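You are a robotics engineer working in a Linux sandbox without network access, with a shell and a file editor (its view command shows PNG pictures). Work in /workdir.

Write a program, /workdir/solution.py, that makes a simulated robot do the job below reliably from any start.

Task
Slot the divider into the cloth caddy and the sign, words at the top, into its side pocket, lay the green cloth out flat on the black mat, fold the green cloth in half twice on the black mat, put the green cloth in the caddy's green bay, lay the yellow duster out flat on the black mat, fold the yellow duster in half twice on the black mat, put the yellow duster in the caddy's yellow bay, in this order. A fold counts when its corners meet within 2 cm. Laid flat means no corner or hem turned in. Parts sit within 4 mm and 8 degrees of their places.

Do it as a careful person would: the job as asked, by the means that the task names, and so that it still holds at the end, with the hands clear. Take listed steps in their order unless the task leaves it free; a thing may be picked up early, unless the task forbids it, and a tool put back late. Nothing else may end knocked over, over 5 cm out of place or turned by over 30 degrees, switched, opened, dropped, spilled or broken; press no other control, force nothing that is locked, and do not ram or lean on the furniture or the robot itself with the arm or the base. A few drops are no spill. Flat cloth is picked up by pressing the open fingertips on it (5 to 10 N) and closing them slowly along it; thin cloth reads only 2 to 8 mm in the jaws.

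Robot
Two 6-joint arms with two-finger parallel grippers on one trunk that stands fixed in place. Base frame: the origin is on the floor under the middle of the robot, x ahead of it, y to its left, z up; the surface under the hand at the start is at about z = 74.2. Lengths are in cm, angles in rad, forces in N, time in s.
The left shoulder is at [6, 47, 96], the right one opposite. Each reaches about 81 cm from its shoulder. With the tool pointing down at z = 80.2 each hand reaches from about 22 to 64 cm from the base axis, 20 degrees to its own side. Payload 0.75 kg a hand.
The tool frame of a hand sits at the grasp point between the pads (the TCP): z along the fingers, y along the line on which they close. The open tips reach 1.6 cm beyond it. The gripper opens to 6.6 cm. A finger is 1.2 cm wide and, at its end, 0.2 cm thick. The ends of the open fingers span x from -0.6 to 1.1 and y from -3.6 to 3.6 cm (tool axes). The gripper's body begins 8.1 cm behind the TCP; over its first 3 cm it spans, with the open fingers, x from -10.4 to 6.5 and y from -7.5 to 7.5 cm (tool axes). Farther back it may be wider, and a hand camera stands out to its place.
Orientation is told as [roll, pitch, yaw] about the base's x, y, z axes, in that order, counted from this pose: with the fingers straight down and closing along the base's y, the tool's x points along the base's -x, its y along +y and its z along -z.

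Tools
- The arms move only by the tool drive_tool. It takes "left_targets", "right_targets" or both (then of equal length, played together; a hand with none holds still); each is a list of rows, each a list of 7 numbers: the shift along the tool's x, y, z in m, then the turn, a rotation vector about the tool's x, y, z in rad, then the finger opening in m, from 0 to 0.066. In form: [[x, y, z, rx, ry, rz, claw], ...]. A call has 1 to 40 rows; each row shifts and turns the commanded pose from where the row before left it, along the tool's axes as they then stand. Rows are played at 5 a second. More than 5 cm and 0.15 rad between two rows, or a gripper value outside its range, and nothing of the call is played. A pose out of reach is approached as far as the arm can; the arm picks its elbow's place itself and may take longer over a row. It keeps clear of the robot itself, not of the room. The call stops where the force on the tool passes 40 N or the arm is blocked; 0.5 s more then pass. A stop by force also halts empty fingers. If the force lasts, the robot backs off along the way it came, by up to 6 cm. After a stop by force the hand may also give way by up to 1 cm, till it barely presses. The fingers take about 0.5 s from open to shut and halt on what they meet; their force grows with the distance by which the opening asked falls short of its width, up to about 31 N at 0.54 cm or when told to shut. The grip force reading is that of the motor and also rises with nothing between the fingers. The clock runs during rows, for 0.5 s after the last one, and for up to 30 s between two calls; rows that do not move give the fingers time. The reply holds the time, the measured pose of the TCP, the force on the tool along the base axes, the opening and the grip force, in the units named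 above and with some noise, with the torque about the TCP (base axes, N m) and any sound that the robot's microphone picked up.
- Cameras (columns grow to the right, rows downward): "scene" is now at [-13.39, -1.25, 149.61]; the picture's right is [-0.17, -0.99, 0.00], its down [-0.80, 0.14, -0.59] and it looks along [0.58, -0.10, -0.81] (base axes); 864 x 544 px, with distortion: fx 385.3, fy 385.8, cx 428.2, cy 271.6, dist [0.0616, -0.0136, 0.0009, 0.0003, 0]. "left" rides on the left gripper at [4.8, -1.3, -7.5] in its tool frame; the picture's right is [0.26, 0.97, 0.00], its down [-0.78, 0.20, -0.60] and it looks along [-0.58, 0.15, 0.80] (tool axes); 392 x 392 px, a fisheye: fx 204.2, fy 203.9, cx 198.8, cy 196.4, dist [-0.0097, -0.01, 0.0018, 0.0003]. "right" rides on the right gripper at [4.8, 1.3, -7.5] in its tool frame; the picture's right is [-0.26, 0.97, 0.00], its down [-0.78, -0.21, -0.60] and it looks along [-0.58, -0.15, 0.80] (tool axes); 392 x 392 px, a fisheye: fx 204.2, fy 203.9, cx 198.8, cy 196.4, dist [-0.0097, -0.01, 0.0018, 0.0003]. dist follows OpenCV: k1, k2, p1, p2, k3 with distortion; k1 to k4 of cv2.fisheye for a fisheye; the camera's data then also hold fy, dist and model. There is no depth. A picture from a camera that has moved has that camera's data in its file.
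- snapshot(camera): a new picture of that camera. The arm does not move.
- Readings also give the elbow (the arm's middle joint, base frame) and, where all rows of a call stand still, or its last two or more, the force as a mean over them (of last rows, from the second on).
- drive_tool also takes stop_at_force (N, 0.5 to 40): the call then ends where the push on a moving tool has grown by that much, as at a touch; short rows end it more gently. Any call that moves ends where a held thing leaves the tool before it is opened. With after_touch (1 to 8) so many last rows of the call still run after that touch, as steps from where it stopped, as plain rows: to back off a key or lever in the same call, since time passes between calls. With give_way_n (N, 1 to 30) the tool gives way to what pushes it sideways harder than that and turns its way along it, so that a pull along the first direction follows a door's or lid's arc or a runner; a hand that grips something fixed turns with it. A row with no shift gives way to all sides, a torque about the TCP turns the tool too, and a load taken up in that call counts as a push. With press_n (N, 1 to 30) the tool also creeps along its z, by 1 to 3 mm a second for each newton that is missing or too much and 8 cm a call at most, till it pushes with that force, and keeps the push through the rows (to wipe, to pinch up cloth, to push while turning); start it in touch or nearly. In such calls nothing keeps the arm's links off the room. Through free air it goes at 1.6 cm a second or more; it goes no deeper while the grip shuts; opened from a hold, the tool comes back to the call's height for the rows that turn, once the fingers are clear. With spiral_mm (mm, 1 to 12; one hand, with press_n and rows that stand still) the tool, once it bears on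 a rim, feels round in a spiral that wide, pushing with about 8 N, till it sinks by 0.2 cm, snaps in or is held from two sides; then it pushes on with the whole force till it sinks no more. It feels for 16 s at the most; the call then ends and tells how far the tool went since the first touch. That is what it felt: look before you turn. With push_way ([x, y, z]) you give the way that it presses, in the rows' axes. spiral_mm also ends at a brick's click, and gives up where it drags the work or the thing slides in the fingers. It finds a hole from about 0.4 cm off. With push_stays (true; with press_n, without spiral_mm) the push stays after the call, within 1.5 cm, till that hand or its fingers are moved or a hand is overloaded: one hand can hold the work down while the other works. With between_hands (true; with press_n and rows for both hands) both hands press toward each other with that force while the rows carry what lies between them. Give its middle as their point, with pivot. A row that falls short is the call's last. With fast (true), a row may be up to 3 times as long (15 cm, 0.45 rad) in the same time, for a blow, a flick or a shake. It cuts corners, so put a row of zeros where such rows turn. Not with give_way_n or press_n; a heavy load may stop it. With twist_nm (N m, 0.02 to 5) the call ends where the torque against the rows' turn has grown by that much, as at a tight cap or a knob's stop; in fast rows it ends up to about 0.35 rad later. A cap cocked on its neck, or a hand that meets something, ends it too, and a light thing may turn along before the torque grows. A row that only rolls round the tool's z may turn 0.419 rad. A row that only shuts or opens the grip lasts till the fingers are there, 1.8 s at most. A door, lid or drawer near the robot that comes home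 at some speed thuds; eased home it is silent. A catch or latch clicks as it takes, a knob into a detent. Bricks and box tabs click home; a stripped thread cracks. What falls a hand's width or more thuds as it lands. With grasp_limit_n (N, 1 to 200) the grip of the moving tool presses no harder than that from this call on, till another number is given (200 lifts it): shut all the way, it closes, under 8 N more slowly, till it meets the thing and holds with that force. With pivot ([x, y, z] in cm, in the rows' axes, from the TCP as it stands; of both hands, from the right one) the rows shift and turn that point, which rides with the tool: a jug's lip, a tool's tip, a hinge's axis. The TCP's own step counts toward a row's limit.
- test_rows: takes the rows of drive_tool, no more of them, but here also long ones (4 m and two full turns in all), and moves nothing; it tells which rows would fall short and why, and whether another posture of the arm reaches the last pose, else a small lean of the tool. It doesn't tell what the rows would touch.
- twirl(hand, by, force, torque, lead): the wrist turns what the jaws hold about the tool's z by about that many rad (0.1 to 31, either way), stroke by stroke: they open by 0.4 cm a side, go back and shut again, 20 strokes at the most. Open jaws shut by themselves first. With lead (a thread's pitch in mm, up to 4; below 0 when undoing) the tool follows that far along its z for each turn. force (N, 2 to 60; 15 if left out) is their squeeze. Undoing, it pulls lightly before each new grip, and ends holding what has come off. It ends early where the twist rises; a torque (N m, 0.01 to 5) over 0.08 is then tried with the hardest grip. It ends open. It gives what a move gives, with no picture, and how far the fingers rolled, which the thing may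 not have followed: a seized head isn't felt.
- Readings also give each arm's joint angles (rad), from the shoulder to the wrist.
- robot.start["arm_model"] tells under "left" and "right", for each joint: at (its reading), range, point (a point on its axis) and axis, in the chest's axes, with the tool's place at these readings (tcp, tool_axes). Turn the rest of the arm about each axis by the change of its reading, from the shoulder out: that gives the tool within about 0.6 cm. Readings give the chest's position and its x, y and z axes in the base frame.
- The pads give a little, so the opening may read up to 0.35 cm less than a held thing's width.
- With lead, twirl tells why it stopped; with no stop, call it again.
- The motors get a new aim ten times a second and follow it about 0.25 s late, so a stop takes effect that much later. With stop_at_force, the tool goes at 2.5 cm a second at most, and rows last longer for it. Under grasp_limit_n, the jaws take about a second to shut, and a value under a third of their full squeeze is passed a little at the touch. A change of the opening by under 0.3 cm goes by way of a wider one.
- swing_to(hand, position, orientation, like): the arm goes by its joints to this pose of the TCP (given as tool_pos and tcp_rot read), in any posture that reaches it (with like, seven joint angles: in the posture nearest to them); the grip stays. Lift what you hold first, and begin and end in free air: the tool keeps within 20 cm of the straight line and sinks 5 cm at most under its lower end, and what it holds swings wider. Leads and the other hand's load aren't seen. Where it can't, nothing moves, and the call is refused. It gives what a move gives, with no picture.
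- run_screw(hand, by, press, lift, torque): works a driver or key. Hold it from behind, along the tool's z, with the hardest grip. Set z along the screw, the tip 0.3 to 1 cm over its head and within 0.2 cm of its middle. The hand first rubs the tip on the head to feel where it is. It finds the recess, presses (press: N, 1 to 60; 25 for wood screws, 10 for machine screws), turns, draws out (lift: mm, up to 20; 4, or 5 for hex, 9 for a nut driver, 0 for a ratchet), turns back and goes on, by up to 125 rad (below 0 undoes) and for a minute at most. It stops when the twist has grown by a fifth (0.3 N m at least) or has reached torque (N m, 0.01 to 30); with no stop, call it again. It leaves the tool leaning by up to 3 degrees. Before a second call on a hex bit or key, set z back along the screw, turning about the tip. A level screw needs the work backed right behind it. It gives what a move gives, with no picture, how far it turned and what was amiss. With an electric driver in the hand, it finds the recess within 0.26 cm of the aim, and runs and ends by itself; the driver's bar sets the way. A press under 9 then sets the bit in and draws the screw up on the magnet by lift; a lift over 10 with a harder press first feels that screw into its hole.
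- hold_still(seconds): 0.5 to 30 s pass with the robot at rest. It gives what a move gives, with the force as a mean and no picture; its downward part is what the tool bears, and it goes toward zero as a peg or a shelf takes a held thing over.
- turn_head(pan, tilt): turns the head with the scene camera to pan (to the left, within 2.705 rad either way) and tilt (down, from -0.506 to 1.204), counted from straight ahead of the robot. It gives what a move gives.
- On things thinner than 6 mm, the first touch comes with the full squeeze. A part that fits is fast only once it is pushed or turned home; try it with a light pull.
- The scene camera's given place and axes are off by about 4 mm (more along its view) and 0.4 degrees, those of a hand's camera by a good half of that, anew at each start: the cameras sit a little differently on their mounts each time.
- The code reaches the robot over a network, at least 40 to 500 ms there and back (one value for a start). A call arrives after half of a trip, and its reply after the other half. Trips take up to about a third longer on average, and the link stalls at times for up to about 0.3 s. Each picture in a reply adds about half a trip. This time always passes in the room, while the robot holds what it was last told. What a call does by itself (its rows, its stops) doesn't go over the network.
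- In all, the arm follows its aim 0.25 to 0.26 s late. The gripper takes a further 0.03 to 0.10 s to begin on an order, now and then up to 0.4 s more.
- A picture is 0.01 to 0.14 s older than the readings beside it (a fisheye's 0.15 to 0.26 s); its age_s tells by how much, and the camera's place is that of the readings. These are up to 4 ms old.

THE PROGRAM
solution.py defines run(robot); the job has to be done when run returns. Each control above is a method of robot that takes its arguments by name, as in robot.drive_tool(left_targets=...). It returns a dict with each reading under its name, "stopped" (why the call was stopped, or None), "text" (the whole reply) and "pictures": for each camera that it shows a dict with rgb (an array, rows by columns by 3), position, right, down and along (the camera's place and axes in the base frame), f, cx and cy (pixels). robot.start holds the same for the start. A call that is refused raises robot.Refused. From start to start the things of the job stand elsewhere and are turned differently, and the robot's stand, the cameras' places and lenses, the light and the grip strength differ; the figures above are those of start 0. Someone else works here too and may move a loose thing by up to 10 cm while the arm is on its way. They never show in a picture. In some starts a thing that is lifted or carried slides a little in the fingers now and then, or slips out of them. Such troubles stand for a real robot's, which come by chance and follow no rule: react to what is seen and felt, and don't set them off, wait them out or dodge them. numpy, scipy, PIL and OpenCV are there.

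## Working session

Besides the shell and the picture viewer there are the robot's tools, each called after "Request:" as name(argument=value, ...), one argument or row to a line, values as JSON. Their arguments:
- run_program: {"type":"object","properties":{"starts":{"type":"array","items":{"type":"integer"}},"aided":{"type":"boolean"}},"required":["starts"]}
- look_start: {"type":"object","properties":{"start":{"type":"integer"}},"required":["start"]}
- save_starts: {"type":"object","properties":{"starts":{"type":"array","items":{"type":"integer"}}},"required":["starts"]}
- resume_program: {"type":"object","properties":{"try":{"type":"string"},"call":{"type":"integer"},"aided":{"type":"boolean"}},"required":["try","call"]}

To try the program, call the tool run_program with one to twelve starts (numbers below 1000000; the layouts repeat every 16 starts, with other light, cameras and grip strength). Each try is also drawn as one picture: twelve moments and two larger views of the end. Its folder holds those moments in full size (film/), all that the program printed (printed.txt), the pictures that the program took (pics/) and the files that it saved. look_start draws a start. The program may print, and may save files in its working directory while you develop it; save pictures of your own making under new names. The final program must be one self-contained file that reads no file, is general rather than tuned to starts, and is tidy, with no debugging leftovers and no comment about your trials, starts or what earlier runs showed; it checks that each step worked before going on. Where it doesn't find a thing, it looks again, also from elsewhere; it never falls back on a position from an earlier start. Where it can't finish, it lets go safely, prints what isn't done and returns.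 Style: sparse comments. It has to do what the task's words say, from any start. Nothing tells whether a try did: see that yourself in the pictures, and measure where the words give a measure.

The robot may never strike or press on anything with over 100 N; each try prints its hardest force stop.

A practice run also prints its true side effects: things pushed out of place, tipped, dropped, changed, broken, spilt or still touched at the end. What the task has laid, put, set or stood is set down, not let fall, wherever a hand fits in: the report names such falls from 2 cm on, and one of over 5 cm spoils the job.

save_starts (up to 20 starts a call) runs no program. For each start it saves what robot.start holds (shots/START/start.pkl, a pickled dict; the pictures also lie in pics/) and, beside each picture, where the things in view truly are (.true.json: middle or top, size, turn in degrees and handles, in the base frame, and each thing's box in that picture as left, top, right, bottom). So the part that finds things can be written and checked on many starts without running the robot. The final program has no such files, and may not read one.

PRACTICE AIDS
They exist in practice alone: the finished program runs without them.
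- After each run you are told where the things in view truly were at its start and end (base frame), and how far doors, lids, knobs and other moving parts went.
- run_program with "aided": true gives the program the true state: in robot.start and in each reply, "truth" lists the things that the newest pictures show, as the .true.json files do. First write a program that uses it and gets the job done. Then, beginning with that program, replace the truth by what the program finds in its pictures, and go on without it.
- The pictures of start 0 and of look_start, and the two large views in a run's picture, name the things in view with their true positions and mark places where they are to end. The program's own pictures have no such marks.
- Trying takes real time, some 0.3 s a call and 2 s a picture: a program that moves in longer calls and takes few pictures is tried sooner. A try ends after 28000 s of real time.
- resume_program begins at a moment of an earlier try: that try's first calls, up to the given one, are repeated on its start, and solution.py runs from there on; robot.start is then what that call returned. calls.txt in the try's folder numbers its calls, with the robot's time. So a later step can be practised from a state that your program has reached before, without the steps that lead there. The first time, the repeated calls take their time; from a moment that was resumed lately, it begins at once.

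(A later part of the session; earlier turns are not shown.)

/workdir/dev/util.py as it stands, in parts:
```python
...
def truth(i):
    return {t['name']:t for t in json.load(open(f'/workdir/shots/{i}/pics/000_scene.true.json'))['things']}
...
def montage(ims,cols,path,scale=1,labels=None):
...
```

```bash
cd /workdir; cat dev/dbg.py dev/p_x.py dev/p_e.py dev/x2.py dev/s.sh dev/m.py; ls runs; nproc; free -g; df -h . | tail -1
```

```text
import pickle, time, os, json
np.set_printoptions(precision=2, suppress=True, linewidth=170, legacy='1.25')
def P(*a):
    with open('log.txt','a') as f: print(*a, file=f)
class _Counting:
    def __init__(self,robot): self._r=robot; self.n=0; self.truth={}; self.start=robot.start; self.Refused=robot.Refused; self.time=robot.start.get('time',0)
    def __getattr__(self,name):
        f=getattr(self._r,name)
        def g(**k):
            self.n+=1
            r=f(**k)
            self.time=r.get('time',self.time)
            for t in r.get('truth') or []: self.truth[t['name']]=t
            return r
        return g
ROBOT=[None]; VERBOSE=False
def guarded(fn):
    def run(robot):
        import traceback
        ROBOT[0]=_Counting(robot)
        try: fn(ROBOT[0])
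        except Exception: P(traceback.format_exc()); print('CRASH')
    return run
class _Pk(pickle.Pickler):
    def persistent_id(self,o):
        if isinstance(o,type) and globals().get(o.__name__) is o: return 'C'+o.__name__
        if o is ROBOT[0]: return 'R'
class _Un(pickle.Unpickler):
    def persistent_load(self,p): return ROBOT[0] if p=='R' else globals()[p[1:]]
def checkpoint(w,tag=''):
    n=ROBOT[0].n
    w.rig.reply={k:v for k,v in w.rig.reply.items() if k!='pictures'}
    with open(f'ck{n}.pkl','wb') as f: _Pk(f).dump((w,n,ROBOT[0].truth))
    if tag: P('CHECKPOINT',n,tag,'t',ROBOT[0].time)
def restore():
    run,n=open('/workdir/dev/resume.txt').read().split()
    w,n,ROBOT[0].truth=_Un(open(f'/workdir/runs/{run}/ck{n}.pkl','rb')).load()
    ROBOT[0].n=n
    return w
def T(name):
    t=ROBOT[0].truth.get({GREEN:'green cloth',YELLOW:'yellow duster'}.get(name,name))
    return t
def corners(name):
    t=T(name); return None if t is None else np.array(t['own_corners'])
_cu=World.close_up
def close_up(self,arm,*a,**k):
    v=_cu(self,arm,*a,**k); VERBOSE and P('   close_up',ROBOT[0].n,arm.name,v.fitted,v.surprise[:3],np.degrees(v.surprise[3:])); return v
World.close_up=close_up
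_k=[0]
def save(name,im):
    _k[0]+=1; cv2.imwrite(f'd{ROBOT[0].n:03d}_{_k[0]:02d}_{name}.png',np.ascontiguousarray(im[:,:,::-1]))
def dots(im,px,c=(255,0,255),r=1):
    for q in np.reshape(px,(-1,2)):
        if abs(q).max()<5000: cv2.circle(im,(int(round(q[0])),int(round(q[1]))),r,c,-1)
    return im
_play=Rig.play
def play(self,paths,*a,**k):
    r=_play(self,paths,*a,**k)
    x=[l for l in self.reply['text'].split('\n') if not l.startswith(('left_','right_','chest','head','time','stops so')) and 'joints allow' not in l and "row's line" not in l]
    if x: P('   !',ROBOT[0].n,self.reply['time'],x)
    return r
Rig.play=play
if 'Fitter' in globals():
    _ih=Fitter.in_hand
    def in_hand(self,arm,plate,held):
        h,v=_ih(self,arm,plate,held)
        if h is not None:
            P('   in_hand',h.pos,held.twist_to(h)*[1,1,1,57,57,57],arm.width)
            pose=v.tool@h; save('held',dots(v.rgb.copy(),v.project(pose@plate.edges(pose,v.pos).points)))
        else: P('   LOST',arm.width)
        return h,v
    Fitter.in_hand=in_hand
WALL=time.time()
_ov=World.overview
def overview(self):
    self.last=_ov(self); return self.last
World.overview=overview
def my_corners(w,c):
    t=T(c); m=T('black mat')
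    if t is None or m is None: return None
    return np.array(t['own_corners'])+at(w.mat.pos[:2]-np.array(m['top'])[:2],0.0)
def DBG_look(sp,o,tag='look'):
    w=sp.world; v=w.last; t=T(sp.colour)
    P('LOOK',ROBOT[0].n,'t',ROBOT[0].time,'wall',round(time.time()-WALL),'held',[a.name for a in sp.hands.held],'area',o and round(o.area/sp.side**2,2),t and (t['lies_open'],t['own_corners']))
    if o is None: return
    P('    ',[(tuple(np.round(q.xy,1).tolist()),round(np.degrees(q.angle)),round(q.quality,2)) for q in o.corners])
    sub=Plan(o.centre-23,o.centre+23,46/320); im=sample(v.rgb,v.project(at(sub.xy,SURFACE))).copy()
    for q in o.corners: cv2.circle(im,tuple(int(x) for x in sub.cell(q.xy)[::-1]),int(3+6*q.quality),(255,0,0),1)
    c=my_corners(w,sp.colour)
    if c is not None: dots(im,sub.cell(c)[:,::-1],r=2)
    save(tag,im[::-1,::-1])
    w.last=None; checkpoint(sp)
def DBG_hang(sp):
    if os.path.exists('/workdir/dev/hang'):
        v=sp.world.overview(); save('hang',v.rgb[40:400,250:610][::1,::1])
def DBG_aim(view,point,o,shift):
    im=view.rgb.copy(); dots(im,view.project(at(o.points[::2]+shift,SURFACE+.15)),r=0)
    dots(im,view.project(at(point+shift,SURFACE)),(255,0,0),3)
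    save('aim',im[:320,36:356])
def DBG_state(sp,tag,pic=True):
    w=sp.world; v=w.overview(); t=T(sp.colour); c=my_corners(w,sp.colour)
    P('STATE',tag,ROBOT[0].n,'t',ROBOT[0].time,[a.width for a in w.rig.arms],t and (t['lies_open'],np.round(c,1).tolist()),'spread',c is not None and round(max(norm(a-b) for a in c for b in c),1))
    if pic:
        im=v.rgb.copy()
        if c is not None: dots(im,v.project(c))
        save(tag,im[130:450,290:610])
def DBG_hand(sp,arm,tag):
    v=sp.world.close_up(arm,learn=False); c=my_corners(sp.world,sp.colour)
    with open(f'h{ROBOT[0].n:03d}_{tag}.pkl','wb') as f: pickle.dump(({k:x for k,x in v.__dict__.items() if k!='tool'},c,sp.colour),f)
    save(tag,v.rgb[:320,36:356])
def cloth(h,colour):
    sp=Spreader(h,colour,28.0); f=Folder(sp)
    o=sp.lay_flat(); P('FLAT')
    if not f.fold_towards(o,sp.square(o)): P('fold1 failed'); return False
    o=sp.look()
    if not f.fold_across(o): P('fold2 failed'); return False
    o=sp.look()
    if not f.stow(o): P('stow failed'); return False
    h.rig.park(); DBG_state(sp,'end'); return True
@guarded
def run(robot):
    rig=Rig(robot); w=World(rig); rig.park(); w.survey(); w.calibrate(); f=Fitter(w); f.place(f.divider); f.place(f.sign)
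    h=Hands(w); cloth(h,GREEN)
X=dict(off=5.5,bite=4.2,h=11.5,soff=4.5,sbite=4.0,step=1.6)
@guarded
def run(robot):
    sp=restore(); f=Folder(sp); h=sp.hands
    side=f.fold_across(sp.look())
    f.stow(sp.look(),side); h.rig.park(); DBG_state(sp,'end')
def zs(sp,tag=''):
    v=sp.world.overview(); c=my_corners(sp.world,sp.colour)
    P('  ',tag,'n',ROBOT[0].n,'w',[a.width for a in sp.rig.arms],np.round(c-[0,0,74.2],1).tolist(),T(sp.colour)['lies_open'])
def shot(sp,arm,tag):
    v=sp.world.view(arm.name); save(tag,v.rgb[20:300,56:336])
def press_close(sp,arm,g0,g1,n,force,pic=None):
    grips=np.r_[[g0]*2,np.linspace(g0,g1,n+1)[1:],g1]
    sp.rig.press({arm:[arm.aim.shifted(arm.aim.axes[:,0]*0.012*(k%2),g) for k,g in enumerate(grips)]},force)
    P('     close',g1,'w',arm.width,'tip',arm.pose.tip-[0,0,74.2],'F',arm.force)
    if pic: shot(sp,arm,pic)
def try_pinch(sp,arm,rim,inward,bite,opening,cant,force,tag,steps=3,lift=6):
    rig=sp.rig; h=sp.hands
    yaws=[angle_of(left_of(inward)),angle_of(-left_of(inward))]
    yaw=min(yaws,key=lambda y:abs(wrap(y-arm.bearing(rim))))
    sg=np.sign(inward@left_of(heading(yaw)))
    pose=tips_at(at(rim+(bite-opening/2*np.cos(cant))*inward,SURFACE+opening/2*np.sin(cant)),hand_axes(yaw,0.1,cant*sg),opening)
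    P(tag,'bite',bite,'open',opening,'cant',cant,'F',force,'slack',arm.slack(pose),'tip',pose.tip)
    h.hover({arm:pose.raised(5)})
    rig.move({arm:pose.raised(1.6)},10,rest=1); rig.settle(arm,within=0.15,rounds=2,weights=(1,1,.4))
    rig.move({arm:pose.raised(-0.2)},4); shot(sp,arm,tag+'0')
    gs=np.linspace(opening,0,steps+1)
    for k in range(steps): press_close(sp,arm,gs[k],gs[k+1],int(np.ceil(9/steps)),force,tag+str(k+1))
    rig.move({arm:arm.pose.shifted(at(inward*lift*.3,lift),0.0)},8,rest=2); shot(sp,arm,tag+'up'); zs(sp,tag)
    return pose
def put_back(sp,arm,pose,inward):
    rig=sp.rig
    rig.move({arm:[pose.shifted(at(inward*1.0,1.0),0.0),pose.shifted(at(-inward*0.5,0.8),0.0)]},8)
    rig.move({arm:[arm.goal.raised(.2,4.5),arm.goal.raised(6,4.5)]},10,grip_speed=5)
def spread_of(sp):
    c=my_corners(sp.world,sp.colour); return round(max(norm(a-b) for a in c for b in c),2),round(max(norm((a-b)[:2]) for a in c for b in c),2)
def lay(sp,arm,start,f,length,tag,cant=0.5,end_h=1.5):
    rig=sp.rig; yaw=arm.goal.facing; sg=-np.sign(f@left_of(heading(yaw)))
    way=[arm.reaching(at(start+f*d,SURFACE+z),yaw,0.1,sg*cant*t,0.0) for d,z,t in ((0,length+5,0),(0,length+1.5,0.2),(0.45*length,0.8*length,0.6),(0.85*length,0.45*length,0.9),(length+1.5,end_h+1,1),(length+2.5,end_h,1))]
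    rig.move({arm:way[:1]},10,rest=4); shot(sp,arm,tag+'hang'); zs(sp,'hang'); shot(sp,rig.other(arm),tag+'side')
    rig.move({arm:way[1:]},8,rest=1); shot(sp,arm,tag+'laid'); zs(sp,'laid')
    rig.move({arm:[arm.goal.shifted(at(f*0.8,0.6),3.5),arm.goal.shifted(at(f*2,6),5.0)]},6,grip_speed=4); shot(sp,arm,tag+'free'); zs(sp,'free'); P('   spread',spread_of(sp))
cd /workdir; date; R=$(ls runs | tail -1); grep -v '^     \[' runs/$R/log.txt | cut -c1-200; python dev/m.py $R 'd*.png' ${1:-6} ${2:-0.8}
exec(open('/workdir/dev/util.py').read())
# usage: m.py run pattern [cols] [scale] [first] [last]
run,pat=sys.argv[1],sys.argv[2]
cols=int(sys.argv[3]) if len(sys.argv)>3 else 4; scale=float(sys.argv[4]) if len(sys.argv)>4 else 1
fs=sorted(sum([glob.glob(f'/workdir/runs/{r}/{p}') for r in run.split(',') for p in pat.split(',')],[]))
if len(sys.argv)>5: fs=fs[int(sys.argv[5]):int(sys.argv[6]) if len(sys.argv)>6 else None]
ims=[]
for f in fs:
    im=cv2.imread(f)[:,:,::-1]
    if im.shape[1]==864: im=im[20:412,200:592]
    ims.append(im)
montage(ims,cols,'/workdir/v/a.png',scale,[(f.split('/')[3][9:]+' ' if ',' in run or '*' in run else '')+os.path.basename(f)[:-4] for f in fs]); print(len(fs))
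002_start0
003_start0
004_start1
004_start13
004_start2
004_start8
005_start3
005_start4
006_start5
006_start6
007_start0
007_start1
007_start13
007_start2
007_start3
007_start9
008_start0
008_start3
009_start0
009_start7
009_start8
010_start0
011_start0
012_start0
013_start0
014_start0
015_start0
016_start0
017_start0
018_start1
018_start10
018_start2
018_start4
018_start5
018_start6
019_start5
020_start5
021_start5
022_start5
2
               total        used        free      shared  buff/cache   available
Mem:               3           0           3           0           0           3
Swap:              0           0           0
/dev/vda        252G  2.2G   79G   3% /
```

```bash
cd /workdir; python -c "
import json
for t in json.load(open('shots/0/pics/000_scene.true.json')) if True else []: print(t)
" 2>&1 | cut -c1-600; ls shots/0 shots/0/pics; cat dev/util.py; cat runs/022_start5/printed.txt | tail -30 | cut -c1-400; ls runs/022_start5
```

```text
time_s
things
shots/0:
pics
start.pkl

shots/0/pics:
000_left.json
000_left.png
000_left.true.json
000_right.json
000_right.png
000_right.true.json
000_scene.json
000_scene.png
000_scene.true.json
import sys, pickle, json, glob, os
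import numpy as np, cv2
np.set_printoptions(precision=2, suppress=True, linewidth=170)
def loadpic(path):
    d=json.load(open(path[:-4]+'.json')); d['rgb']=cv2.imread(path)[:,:,::-1].copy(); return d
def truth(i):
    return {t['name']:t for t in json.load(open(f'/workdir/shots/{i}/pics/000_scene.true.json'))['things']}
def start(i): return pickle.load(open(f'/workdir/shots/{i}/start.pkl','rb'))
def montage(ims,cols,path,scale=1,labels=None):
    ims=[cv2.resize(np.ascontiguousarray(i),None,fx=scale,fy=scale,interpolation=cv2.INTER_CUBIC if scale>1 else cv2.INTER_AREA) for i in ims]
    ims=[np.dstack([i]*3) if i.ndim==2 else i for i in ims]
    h=max(i.shape[0] for i in ims); w=max(i.shape[1] for i in ims)
    rows=(len(ims)+cols-1)//cols
    out=np.zeros((rows*h,cols*w,3),np.uint8)
    for k,i in enumerate(ims):
        y,x=k//cols*h,k%cols*w
        out[y:y+i.shape[0],x:x+i.shape[1]]=i
        if labels: cv2.putText(out,str(labels[k]),(x+3,y+14),0,0.5,(255,0,255),1)
    cv2.imwrite(path,out[:,:,::-1])
calls.txt
ck170.pkl
ck189.pkl
d170_01_look.png
d172_02_aim.png
d180_03_aim.png
d187_04_f2right.png
d189_05_look.png
d191_06_aim.png
d198_07_hang.png
d200_08_in.png
d201_09_in.png
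d203_10_stow.png
d205_11_end.png
film
film.png
h187_f2right.pkl
h201_in.pkl
h203_stow.pkl
log.txt
pics
printed.txt
solution.py
```

View /workdir/start0/pics/000_scene.png

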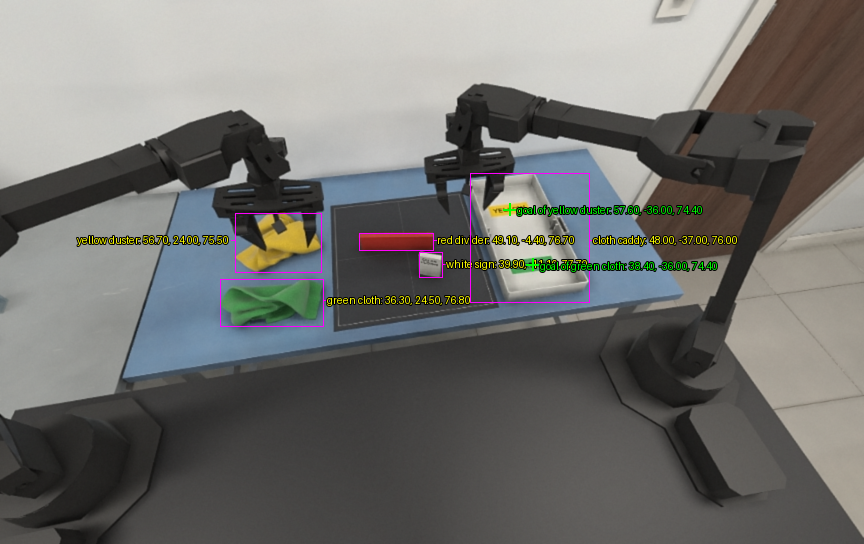

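```bash
cd /workdir; python - <<'E'
exec(open('dev/util.py').read())
for k,t in truth(0).items(): print(k, {a:b for a,b in t.items() if a!='name'})
print()
for i in range(16):
    t=truth(i)
    print(i, 'sign', t['white sign'].get('middle'), t['white sign'].get('turn'), 'div', t['red divider'].get('middle'), t['red divider'].get('turn'), 'mat', t['black mat'].get('top'))
E
```

```text
red divider {'centre': [49.1, -4.4, 76.7], 'size': [17.8, 1.2, 5.0], 'yaw': -99.0, 'tilt': 0, 'foot_top_z': [74.2, 79.2], 'box': [359, 233, 433, 250]}
white sign {'centre': [39.9, -11.1, 77.7], 'size': [5.0, 1.2, 7.0], 'yaw': -113.0, 'tilt': 0, 'foot_top_z': [74.2, 81.2], 'box': [419, 252, 442, 277]}
green cloth {'centre': [36.3, 24.5, 76.8], 'corners': [[31.8, 15.7, 74.4], [40.7, 14.4, 74.3], [39.5, 33.0, 74.5], [33.6, 32.9, 74.7]], 'top_z': 82.6, 'own_corners': [[39.5, 33.0, 74.5], [32.6, 26.1, 74.3], [31.8, 15.7, 74.4], [36.8, 34.6, 78.0]], 'lies_open': 0.19, 'box': [220, 279, 323, 326]}
black mat {'top': [47.7, -6.5, 74.2], 'size': [37.0, 39.0], 'yaw': -90.0}
caddy's green bay {'top': [38.4, -36.0, 74.4], 'size': [17.4, 17.4], 'yaw': -90.0}
yellow duster {'centre': [56.7, 24.0, 75.5], 'corners': [[46.9, 28.6, 75.7], [52.0, 14.5, 74.8], [65.5, 27.3, 74.3], [52.8, 35.1, 74.2]], 'top_z': 78.7, 'own_corners': [[58.2, 31.0, 74.1], [60.7, 19.9, 74.1], [59.5, 19.0, 77.2], [52.8, 35.1, 74.2]], 'lies_open': 0.31, 'box': [235, 213, 321, 272]}
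caddy's yellow bay {'top': [57.6, -36.0, 74.4], 'size': [17.4, 17.4], 'yaw': -90.0}
cloth caddy {'centre': [48.0, -37.0, 76.0], 'size': [20.6, 37.6, 4.0], 'yaw': -90.0, 'tilt': 0, 'foot_top_z': [74.0, 78.0], 'box': [470, 173, 589, 302]}

0 sign None None div None None mat [47.7, -6.5, 74.2]
1 sign None None div None None mat [47.7, -6.5, 74.2]
2 sign None None div None None mat [47.7, 3.5, 74.2]
3 sign None None div None None mat [47.7, 3.5, 74.2]
4 sign None None div None None mat [47.7, -6.5, 74.2]
5 sign None None div None None mat [47.7, -6.5, 74.2]
6 sign None None div None None mat [47.7, -6.5, 74.2]
7 sign None None div None None mat [47.7, -6.5, 74.2]
8 sign None None div None None mat [47.7, -1.5, 74.2]
9 sign None None div None None mat [47.7, -6.5, 74.2]
10 sign None None div None None mat [47.7, -6.5, 74.2]
11 sign None None div None None mat [47.7, -6.5, 74.2]
12 sign None None div None None mat [47.7, -6.5, 74.2]
13 sign None None div None None mat [47.7, 3.5, 74.2]
14 sign None None div None None mat [47.7, -6.5, 74.2]
15 sign None None div None None mat [47.7, 3.5, 74.2]
```

```bash
cd /workdir; for s in 1 2 6; do echo == $s; grep -v '^     \[' runs/018_start$s/log.txt | head -50 | cut -c1-220; done
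```

```text
== 1
divider (array([52.1 , -8.52, 76.7 ]), 63.75771553916081, array([0., 0., 1.]))
   in_hand [-3.3  -0.01  1.34] [-0.11 -0.01 -0.39 -0.22  0.88  0.2 ] 1.1
   in_hand [-3.25  0.01  1.59] [ 0.05  0.02  0.25  0.01  2.37 -0.08] 1.1
   miss [-0.02  0.05  0.15  0.08 -0.11 -0.14]
   down [-0.03 -0.   -2.51  0.06  0.26 -0.27] 3.5999999999999996 None [-0.3  0.8  1.2]
   press [-0.02 -0.02 -0.34 -0.12  0.23 -0.34] [-0.79 -0.3   5.46]
divider (array([ 48.08, -36.2 ,  76.94]), 90.12598138566858, array([-0.01, -0.02,  1.  ]))
sign (array([ 42.75, -10.9 ,  77.7 ]), 106.93098199442025, array([0., 0., 1.]))
   in_hand [-0.13 -0.03  2.62] [ 0.02 -0.03 -0.03  0.08  0.3  -0.04] 1.08
   in_hand [-0.19 -0.08  2.61] [-0.06 -0.05 -0.01  0.17 -0.08 -0.02] 1.08
   miss [-0.    0.04  0.14  0.1   0.12 -0.15]
   down [-0.02  0.09 -1.51  0.14  0.04 -0.42] 2.5999999999999996 None [ 0.5 -0.1  2.3]
   press [-0.02  0.06  0.17 -0.01  0.26 -0.64] [-0.2  -1.19  7.37]
sign None
sign None
sign None
sign None
sign None
Traceback (most recent call last):
  File "solution.py", line 1625, in run
    try: fn(ROBOT[0])
         ~~^^^^^^^^^^
  File "solution.py", line 1726, in run
    rig=Rig(robot); w=World(rig); rig.park(); w.survey(); w.calibrate(); f=Fitter(w); f.place(f.divider); f.place(f.sign)
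                                                                                                          ~~~~~~~^^^^^^^^
  File "solution.py", line 1047, in place
    raise Trouble(f"the {plate.name} is not in its place")
<run_path>.Trouble: the sign is not in its place

== 2
divider (array([54.93,  0.43, 76.7 ]), 89.1178501963325, array([0., 0., 1.]))
   in_hand [-1.59  0.03  3.31] [-0.02  0.03 -0.02  0.03 -0.23  0.25] 1.1
   in_hand [-1.56  0.04  3.27] [ 0.02  0.01 -0.04 -0.01 -0.13  0.06] 1.1
   miss [-0.01  0.07 -0.2  -0.24 -0.07  0.23]
   down [-0.1  -0.03 -2.69 -0.28  0.21 -0.12] 3.5999999999999996 None [ 1.2 -0.5  2.7]
   press [-0.09 -0.04  0.04 -0.56  0.28 -0.13] [-0.83 -0.91  4.85]
divider (array([ 48.25, -24.91,  76.95]), 90.06977693423681, array([-0.01, -0.01,  1.  ]))
sign (array([50.38,  9.22, 77.7 ]), 54.8020105473711, array([0., 0., 1.]))
   in_hand [0.84 0.   2.84] [ 0.03  0.    0.14  0.18  1.66 -0.04] 1.1
   in_hand [1.42 0.06 3.19] [0.57 0.05 0.35 0.03 2.05 0.19] 1.08
   ! 67 96.0 ["right hand out of reach, approached as far as the arm can: row 3 (row 3: the arm can't take that pose from this posture; short by 0.4 cm and 0.105 rad)"]
   miss [  1.87  -0.43  -2.24  -2.05  -0.45 165.37]
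   ! 68 96.8 ["right hand out of reach, approached as far as the arm can: row 1 (row 1: the arm can't take that pose from this posture; short by 1.6 cm and 0.105 rad)"]
   down [  1.96  -0.43  -5.58  -1.57  -0.97 164.31] 2.5999999999999996 None [ 2.4  0.9 -2.7]
   ! 70 118.1 ['the right tool went since the first touch: [-0.01, -0.79, -0.09]']
   spiral [  0.99  -1.46  -5.16  -7.72  -8.22 164.33] ['chest axes: [[1.0, 0.0, 0.0001], [0.0, 1.0, -0.0001], [-0.0001, 0.0001, 1.0]]', 'head pan, tilt: [-0.002, 0.902]']
   ! 71 119.8 ['right hand out of reach, approached as far as the arm can: row 5 (row 5: joint 4 at its end (1 is at the shoulder); short by 0.9 cm and 0.035 rad)']
   in_hand [1.65 0.02 3.14] [ 0.24 -0.03 -0.05  0.22  3.23 -0.06] 1.08
   ! 73 121.0 ["right hand out of reach, approached as far as the arm can: row 1 (row 1: the arm can't take that pose from this posture; short by 1.9 cm and 0.122 rad)"]
   ! 75 122.1 ["right hand out of reach, approached as far as the arm can: row 1 (row 1: the arm can't take that pose from this posture; short by 1.8 cm and 0.122 rad)"]
   miss [  2.4    2.71  -1.72  -1.59  -7.27 172.36]
   ! 76 123.0 ["right hand out of reach, approached as far as the arm can: row 1 (row 1: the arm can't take that pose from this posture; short by 1.8 cm and 0.122 rad)"]
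   down [  2.42   2.67  -5.14  -1.59  -6.94 172.1 ] 2.5999999999999996 None [ 3.3  0.5 -3.6]
   ! 78 145.2 ['the right tool went since the first touch: [0.34, 0.1, -0.06]']
   spiral [  1.61   0.27  -3.23  -5.9  -13.71 170.28] ['chest axes: [[1.0, 0.0, 0.0], [0.0, 1.0, 0.0], [0.0, 0.0, 1.0]]', 'head pan, tilt: [-0.002, 0.902]']
   in_hand [ 1.54 -0.01  3.01] [-0.11 -0.04 -0.13  0.12  0.25 -0.05] 1.1
   ! 87 158.6 ['stops so far: 1, the hardest at 40 N', 'stopped in row 2 (right hand): the force on the tool passed its limit at 40 N (the readings are from after the stop); the commanded pose is now the measured one']
   miss [-0.28 -0.29 -0.76 -0.52  1.08 -0.06]
   ! 88 161.3 ['stops so far: 1, the hardest at 40 N']
   down [ 0.3   0.6  -1.67  1.94 -0.52 -0.96] 2.5999999999999996 stopped in row 3 (right hand): the force on the tool changed by as much as was asked; the commanded pose now lies on the row's line, as far along as the to
   ! 89 164.3 ['stops so far: 1, the hardest at 40 N']
   press [ 0.62  0.74 -1.57  3.3  -0.05 -2.26] [ 7.78  4.17 15.11]
   ! 90 166.4 ['right hand out of reach, approached as far as the arm can: row 7 (row 7: joint 6 at its end (1 is at the shoulder); short by 0.7 cm and 0.017 rad)', 'stops so far: 1, the hardest at 40 N']
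   in_hand [ 1.22 -0.09  3.04] [-0.32 -0.07  0.03  0.32 -1.59 -0.12] 1.1
   ! 92 168.3 ['stops so far: 1, the hardest at 40 N']
   ! 94 169.5 ['stops so far: 1, the hardest at 40 N']
   ! 95 170.6 ['stops so far: 1, the hardest at 40 N']
   ! 96 171.6 ['stops so far: 1, the hardest at 40 N']
   ! 97 172.7 ['stops so far: 1, the hardest at 40 N']
   ! 98 173.7 ['stops so far: 1, the hardest at 40 N']
   miss [-0.01 -0.02 -0.03 -0.05  0.12  0.09]
   ! 99 175.5 ['stops so far: 1, the hardest at 40 N']
   down [-0.12 -0.05 -1.78 -0.19  0.52 -0.  ] 2.5999999999999996 None [1.1 0.  2.1]
   ! 100 178.6 ['stops so far: 1, the hardest at 40 N']
   press [-0.12 -0.07 -1.67 -0.27  0.51  0.02] [-0.73 -0.5   8.51]
   ! 101 180.9 ['right hand out of reach, approached as far as the arm can: row 8 (row 8: joint 6 at its end (1 is at the shoulder); short by 0.8 cm and 0.0 rad)', 'stops so far: 1, the hardest at 40 N']
   in_hand [1.34 0.01 2.69] [ 0.12  0.1  -0.35 -0.47  1.1   0.14] 1.08
   ! 103 182.7 ['stops so far: 1, the hardest at 40 N']
   ! 105 183.9 ['stops so far: 1, the hardest at 40 N']
   ! 106 185.0 ['stops so far: 1, the hardest at 40 N']
== 6
divider (array([54.53, -0.08, 76.7 ]), 63.72901596075517, array([0., 0., 1.]))
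   in_hand [-2.57  0.09  2.65] [ 0.05  0.09  0.2  -0.17  0.05  0.2 ] 1.09
   in_hand [-3.3   0.05  1.82] [ -0.73  -0.04  -0.83  -0.03 -10.78  -0.1 ] 1.09
   miss [ 0.12  0.05  0.02  0.02 -0.39  0.4 ]
   down [ 0.04  0.05 -3.    0.32  0.15  0.01] 3.5999999999999996 stopped in row 4 (right hand): the force on the tool changed by as much as was asked; the commanded pose now lies on the row's line, as far along as the to
   ! 51 85.8 ['the right tool went since the first touch: [-0.59, -0.04, -0.2]']
   spiral [ 0.31  0.06 -2.72 -0.1   4.37 -0.58] ['chest axes: [[1.0, 0.0, 0.0], [0.0, 1.0, -0.0002], [0.0, 0.0002, 1.0]]', 'head pan, tilt: [0.0, 0.901]']
   press [ 0.79  0.1  -2.75 -0.24  8.22 -1.76] [10.52  2.19  8.71]
   in_hand [-2.44  0.07  2.75] [ 0.86  0.02  0.94  0.15 12.69  0.02] 1.09
   miss [-0.04 -0.04  0.02  0.04  0.03  0.  ]
   down [-0.07  0.2  -3.27  0.37  0.27  0.19] 3.5999999999999996 stopped in row 4 (right hand): the force on the tool changed by as much as was asked; the commanded pose now lies on the row's line, as far along as the to
   ! 65 109.2 ['the right tool went since the first touch: [0.1, -0.05, -3.37]', 'stopped in row 5 (right hand): it sank and bears again, or is held from two sides; the commanded pose is now the measured one']
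   spiral [-0.23  0.32  0.16  1.09  0.83  0.4 ] ['head pan, tilt: [0.0, 0.901]', 'stopped in row 5 (right hand): it sank and bears again, or is held from two sides; the commanded pose is now the measured one']
divider (array([ 48.77, -35.73,  78.1 ]), 90.73123180194814, array([-0.07,  0.03,  1.  ]))
divider (array([ 48.77, -35.73,  78.12]), 90.75186029513546, array([-0.08,  0.03,  1.  ]))
divider (array([ 48.77, -35.73,  78.11]), 90.73764804443536, array([-0.08,  0.03,  1.  ]))
divider (array([ 48.77, -35.73,  78.1 ]), 90.72293112700929, array([-0.07,  0.03,  1.  ]))
divider (array([ 48.77, -35.73,  78.1 ]), 90.73452014787816, array([-0.08,  0.03,  1.  ]))
Traceback (most recent call last):
  File "solution.py", line 1625, in run
    try: fn(ROBOT[0])
         ~~^^^^^^^^^^
  File "solution.py", line 1726, in run
    rig=Rig(robot); w=World(rig); rig.park(); w.survey(); w.calibrate(); f=Fitter(w); f.place(f.divider); f.place(f.sign)
                                                                                      ~~~~~~~^^^^^^^^^^^
  File "solution.py", line 1047, in place
    raise Trouble(f"the {plate.name} is not in its place")
<run_path>.Trouble: the divider is not in its place
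```

```bash
cd /workdir; ls runs/018_start1/pics | grep png | tr '\n' ' '; echo; ls runs/018_start6/pics | grep png | tr '\n' ' '; python - <<'E'
exec(open('dev/util.py').read())
ims=[]
for r in ('018_start1','018_start6','018_start5','018_start4'):
    fs=sorted(glob.glob(f'runs/{r}/pics/*scene.png'))
    f=fs[-1] if r in('018_start1','018_start6') else fs[4]
    im=cv2.imread(f)[:,:,::-1]; print(f)
    ims.append(im[160:340,500:680])
montage(ims,4,'v/a.png',2.2)
E
```

```text
000_left.png 000_right.png 000_scene.png 003_scene.png 005_left.png 008_left.png 010_left.png 012_left.png 015_left.png 019_right.png 021_right.png 023_right.png 026_right.png 028_right.png 031_scene.png 033_right.png 043_right.png 046_right.png 048_right.png 061_scene.png 062_scene.png 066_right.png 072_right.png 075_right.png 077_right.png 092_scene.png 093_scene.png 094_scene.png 095_scene.png 096_scene.png 
000_left.png 000_right.png 000_scene.png 003_scene.png 005_left.png 008_left.png 010_left.png 012_left.png 015_left.png 019_right.png 021_right.png 023_right.png 026_right.png 028_right.png 031_scene.png 037_right.png 044_right.png 047_right.png 049_right.png 065_right.png 068_right.png 085_scene.png 086_scene.png 087_scene.png 088_scene.png 089_scene.png runs/018_start1/pics/096_scene.png
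runs/018_start6/pics/089_scene.png
runs/018_start5/pics/066_scene.png
runs/018_start4/pics/067_scene.png
```

View /workdir/v/a.png

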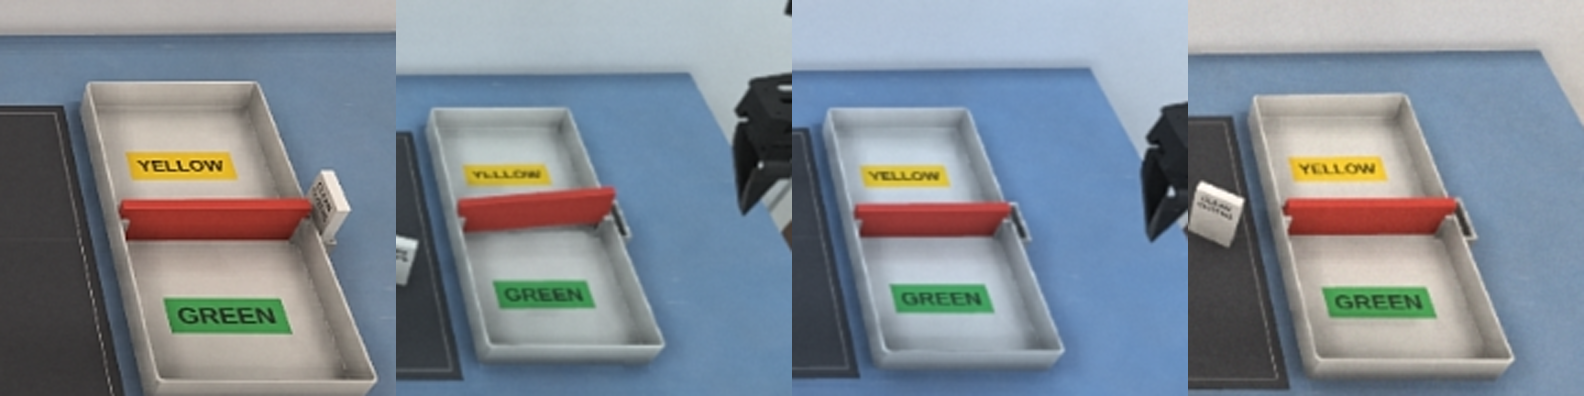

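```bash
cd /workdir; python - <<'E'
exec(open('dev/util.py').read())
fs=sorted(glob.glob('runs/018_start6/d*held.png'))+[f'runs/018_start6/pics/{k}_right.png' for k in ('049','068')]
ims=[cv2.imread(f)[:,:,::-1] for f in fs]
sg=[]
for i in range(16):
    t=truth(i)['white sign']; b=t['box']; cx,cy=(b[0]+b[2])//2,(b[1]+b[3])//2
    im=cv2.imread(f'shots/{i}/pics/000_scene.png')[:,:,::-1][cy-20:cy+20,cx-20:cx+20]
    sg.append(cv2.resize(im,(98,98),interpolation=cv2.INTER_CUBIC))
    print(i,t['centre'],t['yaw'],t['tilt'],truth(i)['red divider']['centre'],truth(i)['red divider']['yaw'],truth(i)['cloth caddy']['yaw'])
ims.append(np.vstack([np.hstack(sg[k:k+4]) for k in range(0,16,4)]))
montage(ims,3,'v/a.png',1.1)
E
tail -12 runs/018_start6/printed.txt | cut -c1-300
```

```text
0 [39.9, -11.1, 77.7] -113.0 0 [49.1, -4.4, 76.7] -99.0 -90.0
1 [42.7, -10.6, 77.7] -76.0 0 [52.1, -8.3, 76.7] -116.0 -90.0
CRASHTraceback (most recent call last):
  File "<stdin>", line 9, in <module>
KeyError: 'cloth caddy'
```

View /workdir/v/a.png

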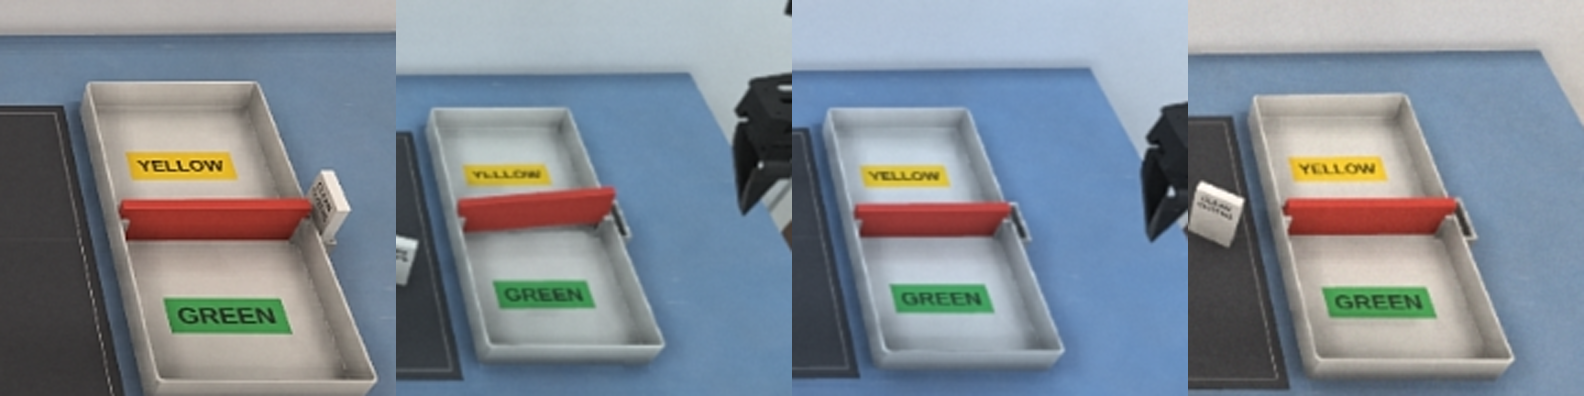

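```bash
cd /workdir; python - <<'E'
exec(open('dev/util.py').read())
fs=sorted(glob.glob('runs/018_start6/d*held.png'))+[f'runs/018_start6/pics/{k}_right.png' for k in ('049','068')]
ims=[cv2.imread(f)[:,:,::-1] for f in fs]
sg=[]
for i in range(16):
    T=truth(i); t=T.get('white sign')
    if t is None: sg.append(np.zeros((98,98,3),np.uint8)); continue
    b=t['box']; cx,cy=(b[0]+b[2])//2,(b[1]+b[3])//2
    im=cv2.imread(f'shots/{i}/pics/000_scene.png')[:,:,::-1][cy-20:cy+20,cx-20:cx+20]
    sg.append(cv2.resize(im,(98,98),interpolation=cv2.INTER_CUBIC))
    print(i,t['centre'],t['yaw'],t['tilt'],T.get('red divider',{}).get('centre'),T.get('red divider',{}).get('yaw'))
ims.append(np.vstack([np.hstack(sg[k:k+4]) for k in range(0,16,4)]))
montage(ims,3,'v/a.png',1.1)
E
```

```text
0 [39.9, -11.1, 77.7] -113.0 0 [49.1, -4.4, 76.7] -99.0
1 [42.7, -10.6, 77.7] -76.0 0 [52.1, -8.3, 76.7] -116.0
2 [50.0, 8.1, 77.7] -125.0 0 [54.6, -0.7, 76.7] -90.0
3 [49.8, -9.1, 77.7] -130.0 0 [53.5, 7.5, 76.7] -82.0
4 [47.7, -19.6, 77.7] -121.0 0 [50.3, -5.5, 76.7] -102.0
5 [56.0, -16.7, 77.7] -87.0 0 [43.9, -0.2, 76.7] -58.0
6 [42.1, -18.2, 77.7] -108.0 0 [54.7, -0.6, 76.7] -116.0
7 [42.6, -7.8, 77.7] -126.0 0 [51.0, -12.0, 76.7] -112.0
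8 [48.5, 0.2, 77.7] -69.0 0 [52.8, -5.1, 76.7] -94.0
9 [49.6, -6.8, 77.7] -86.0 0 [57.9, -12.5, 76.7] -65.0
10 [37.4, -13.2, 77.7] -107.0 0 [53.1, -14.4, 76.7] -117.0
11 [54.5, -16.9, 77.7] -75.0 0 [44.3, -0.7, 76.7] -91.0
12 [53.3, -18.8, 77.7] -119.0 0 [54.9, -1.1, 76.7] -95.0
13 [39.6, -7.8, 77.7] -89.0 0 [47.3, 8.9, 76.7] -74.0
14 [47.5, -6.7, 77.7] -92.0 0 [54.3, -2.1, 76.7] -76.0
15 [39.5, -6.8, 77.7] -110.0 0 [48.2, 9.0, 76.7] -80.0
```

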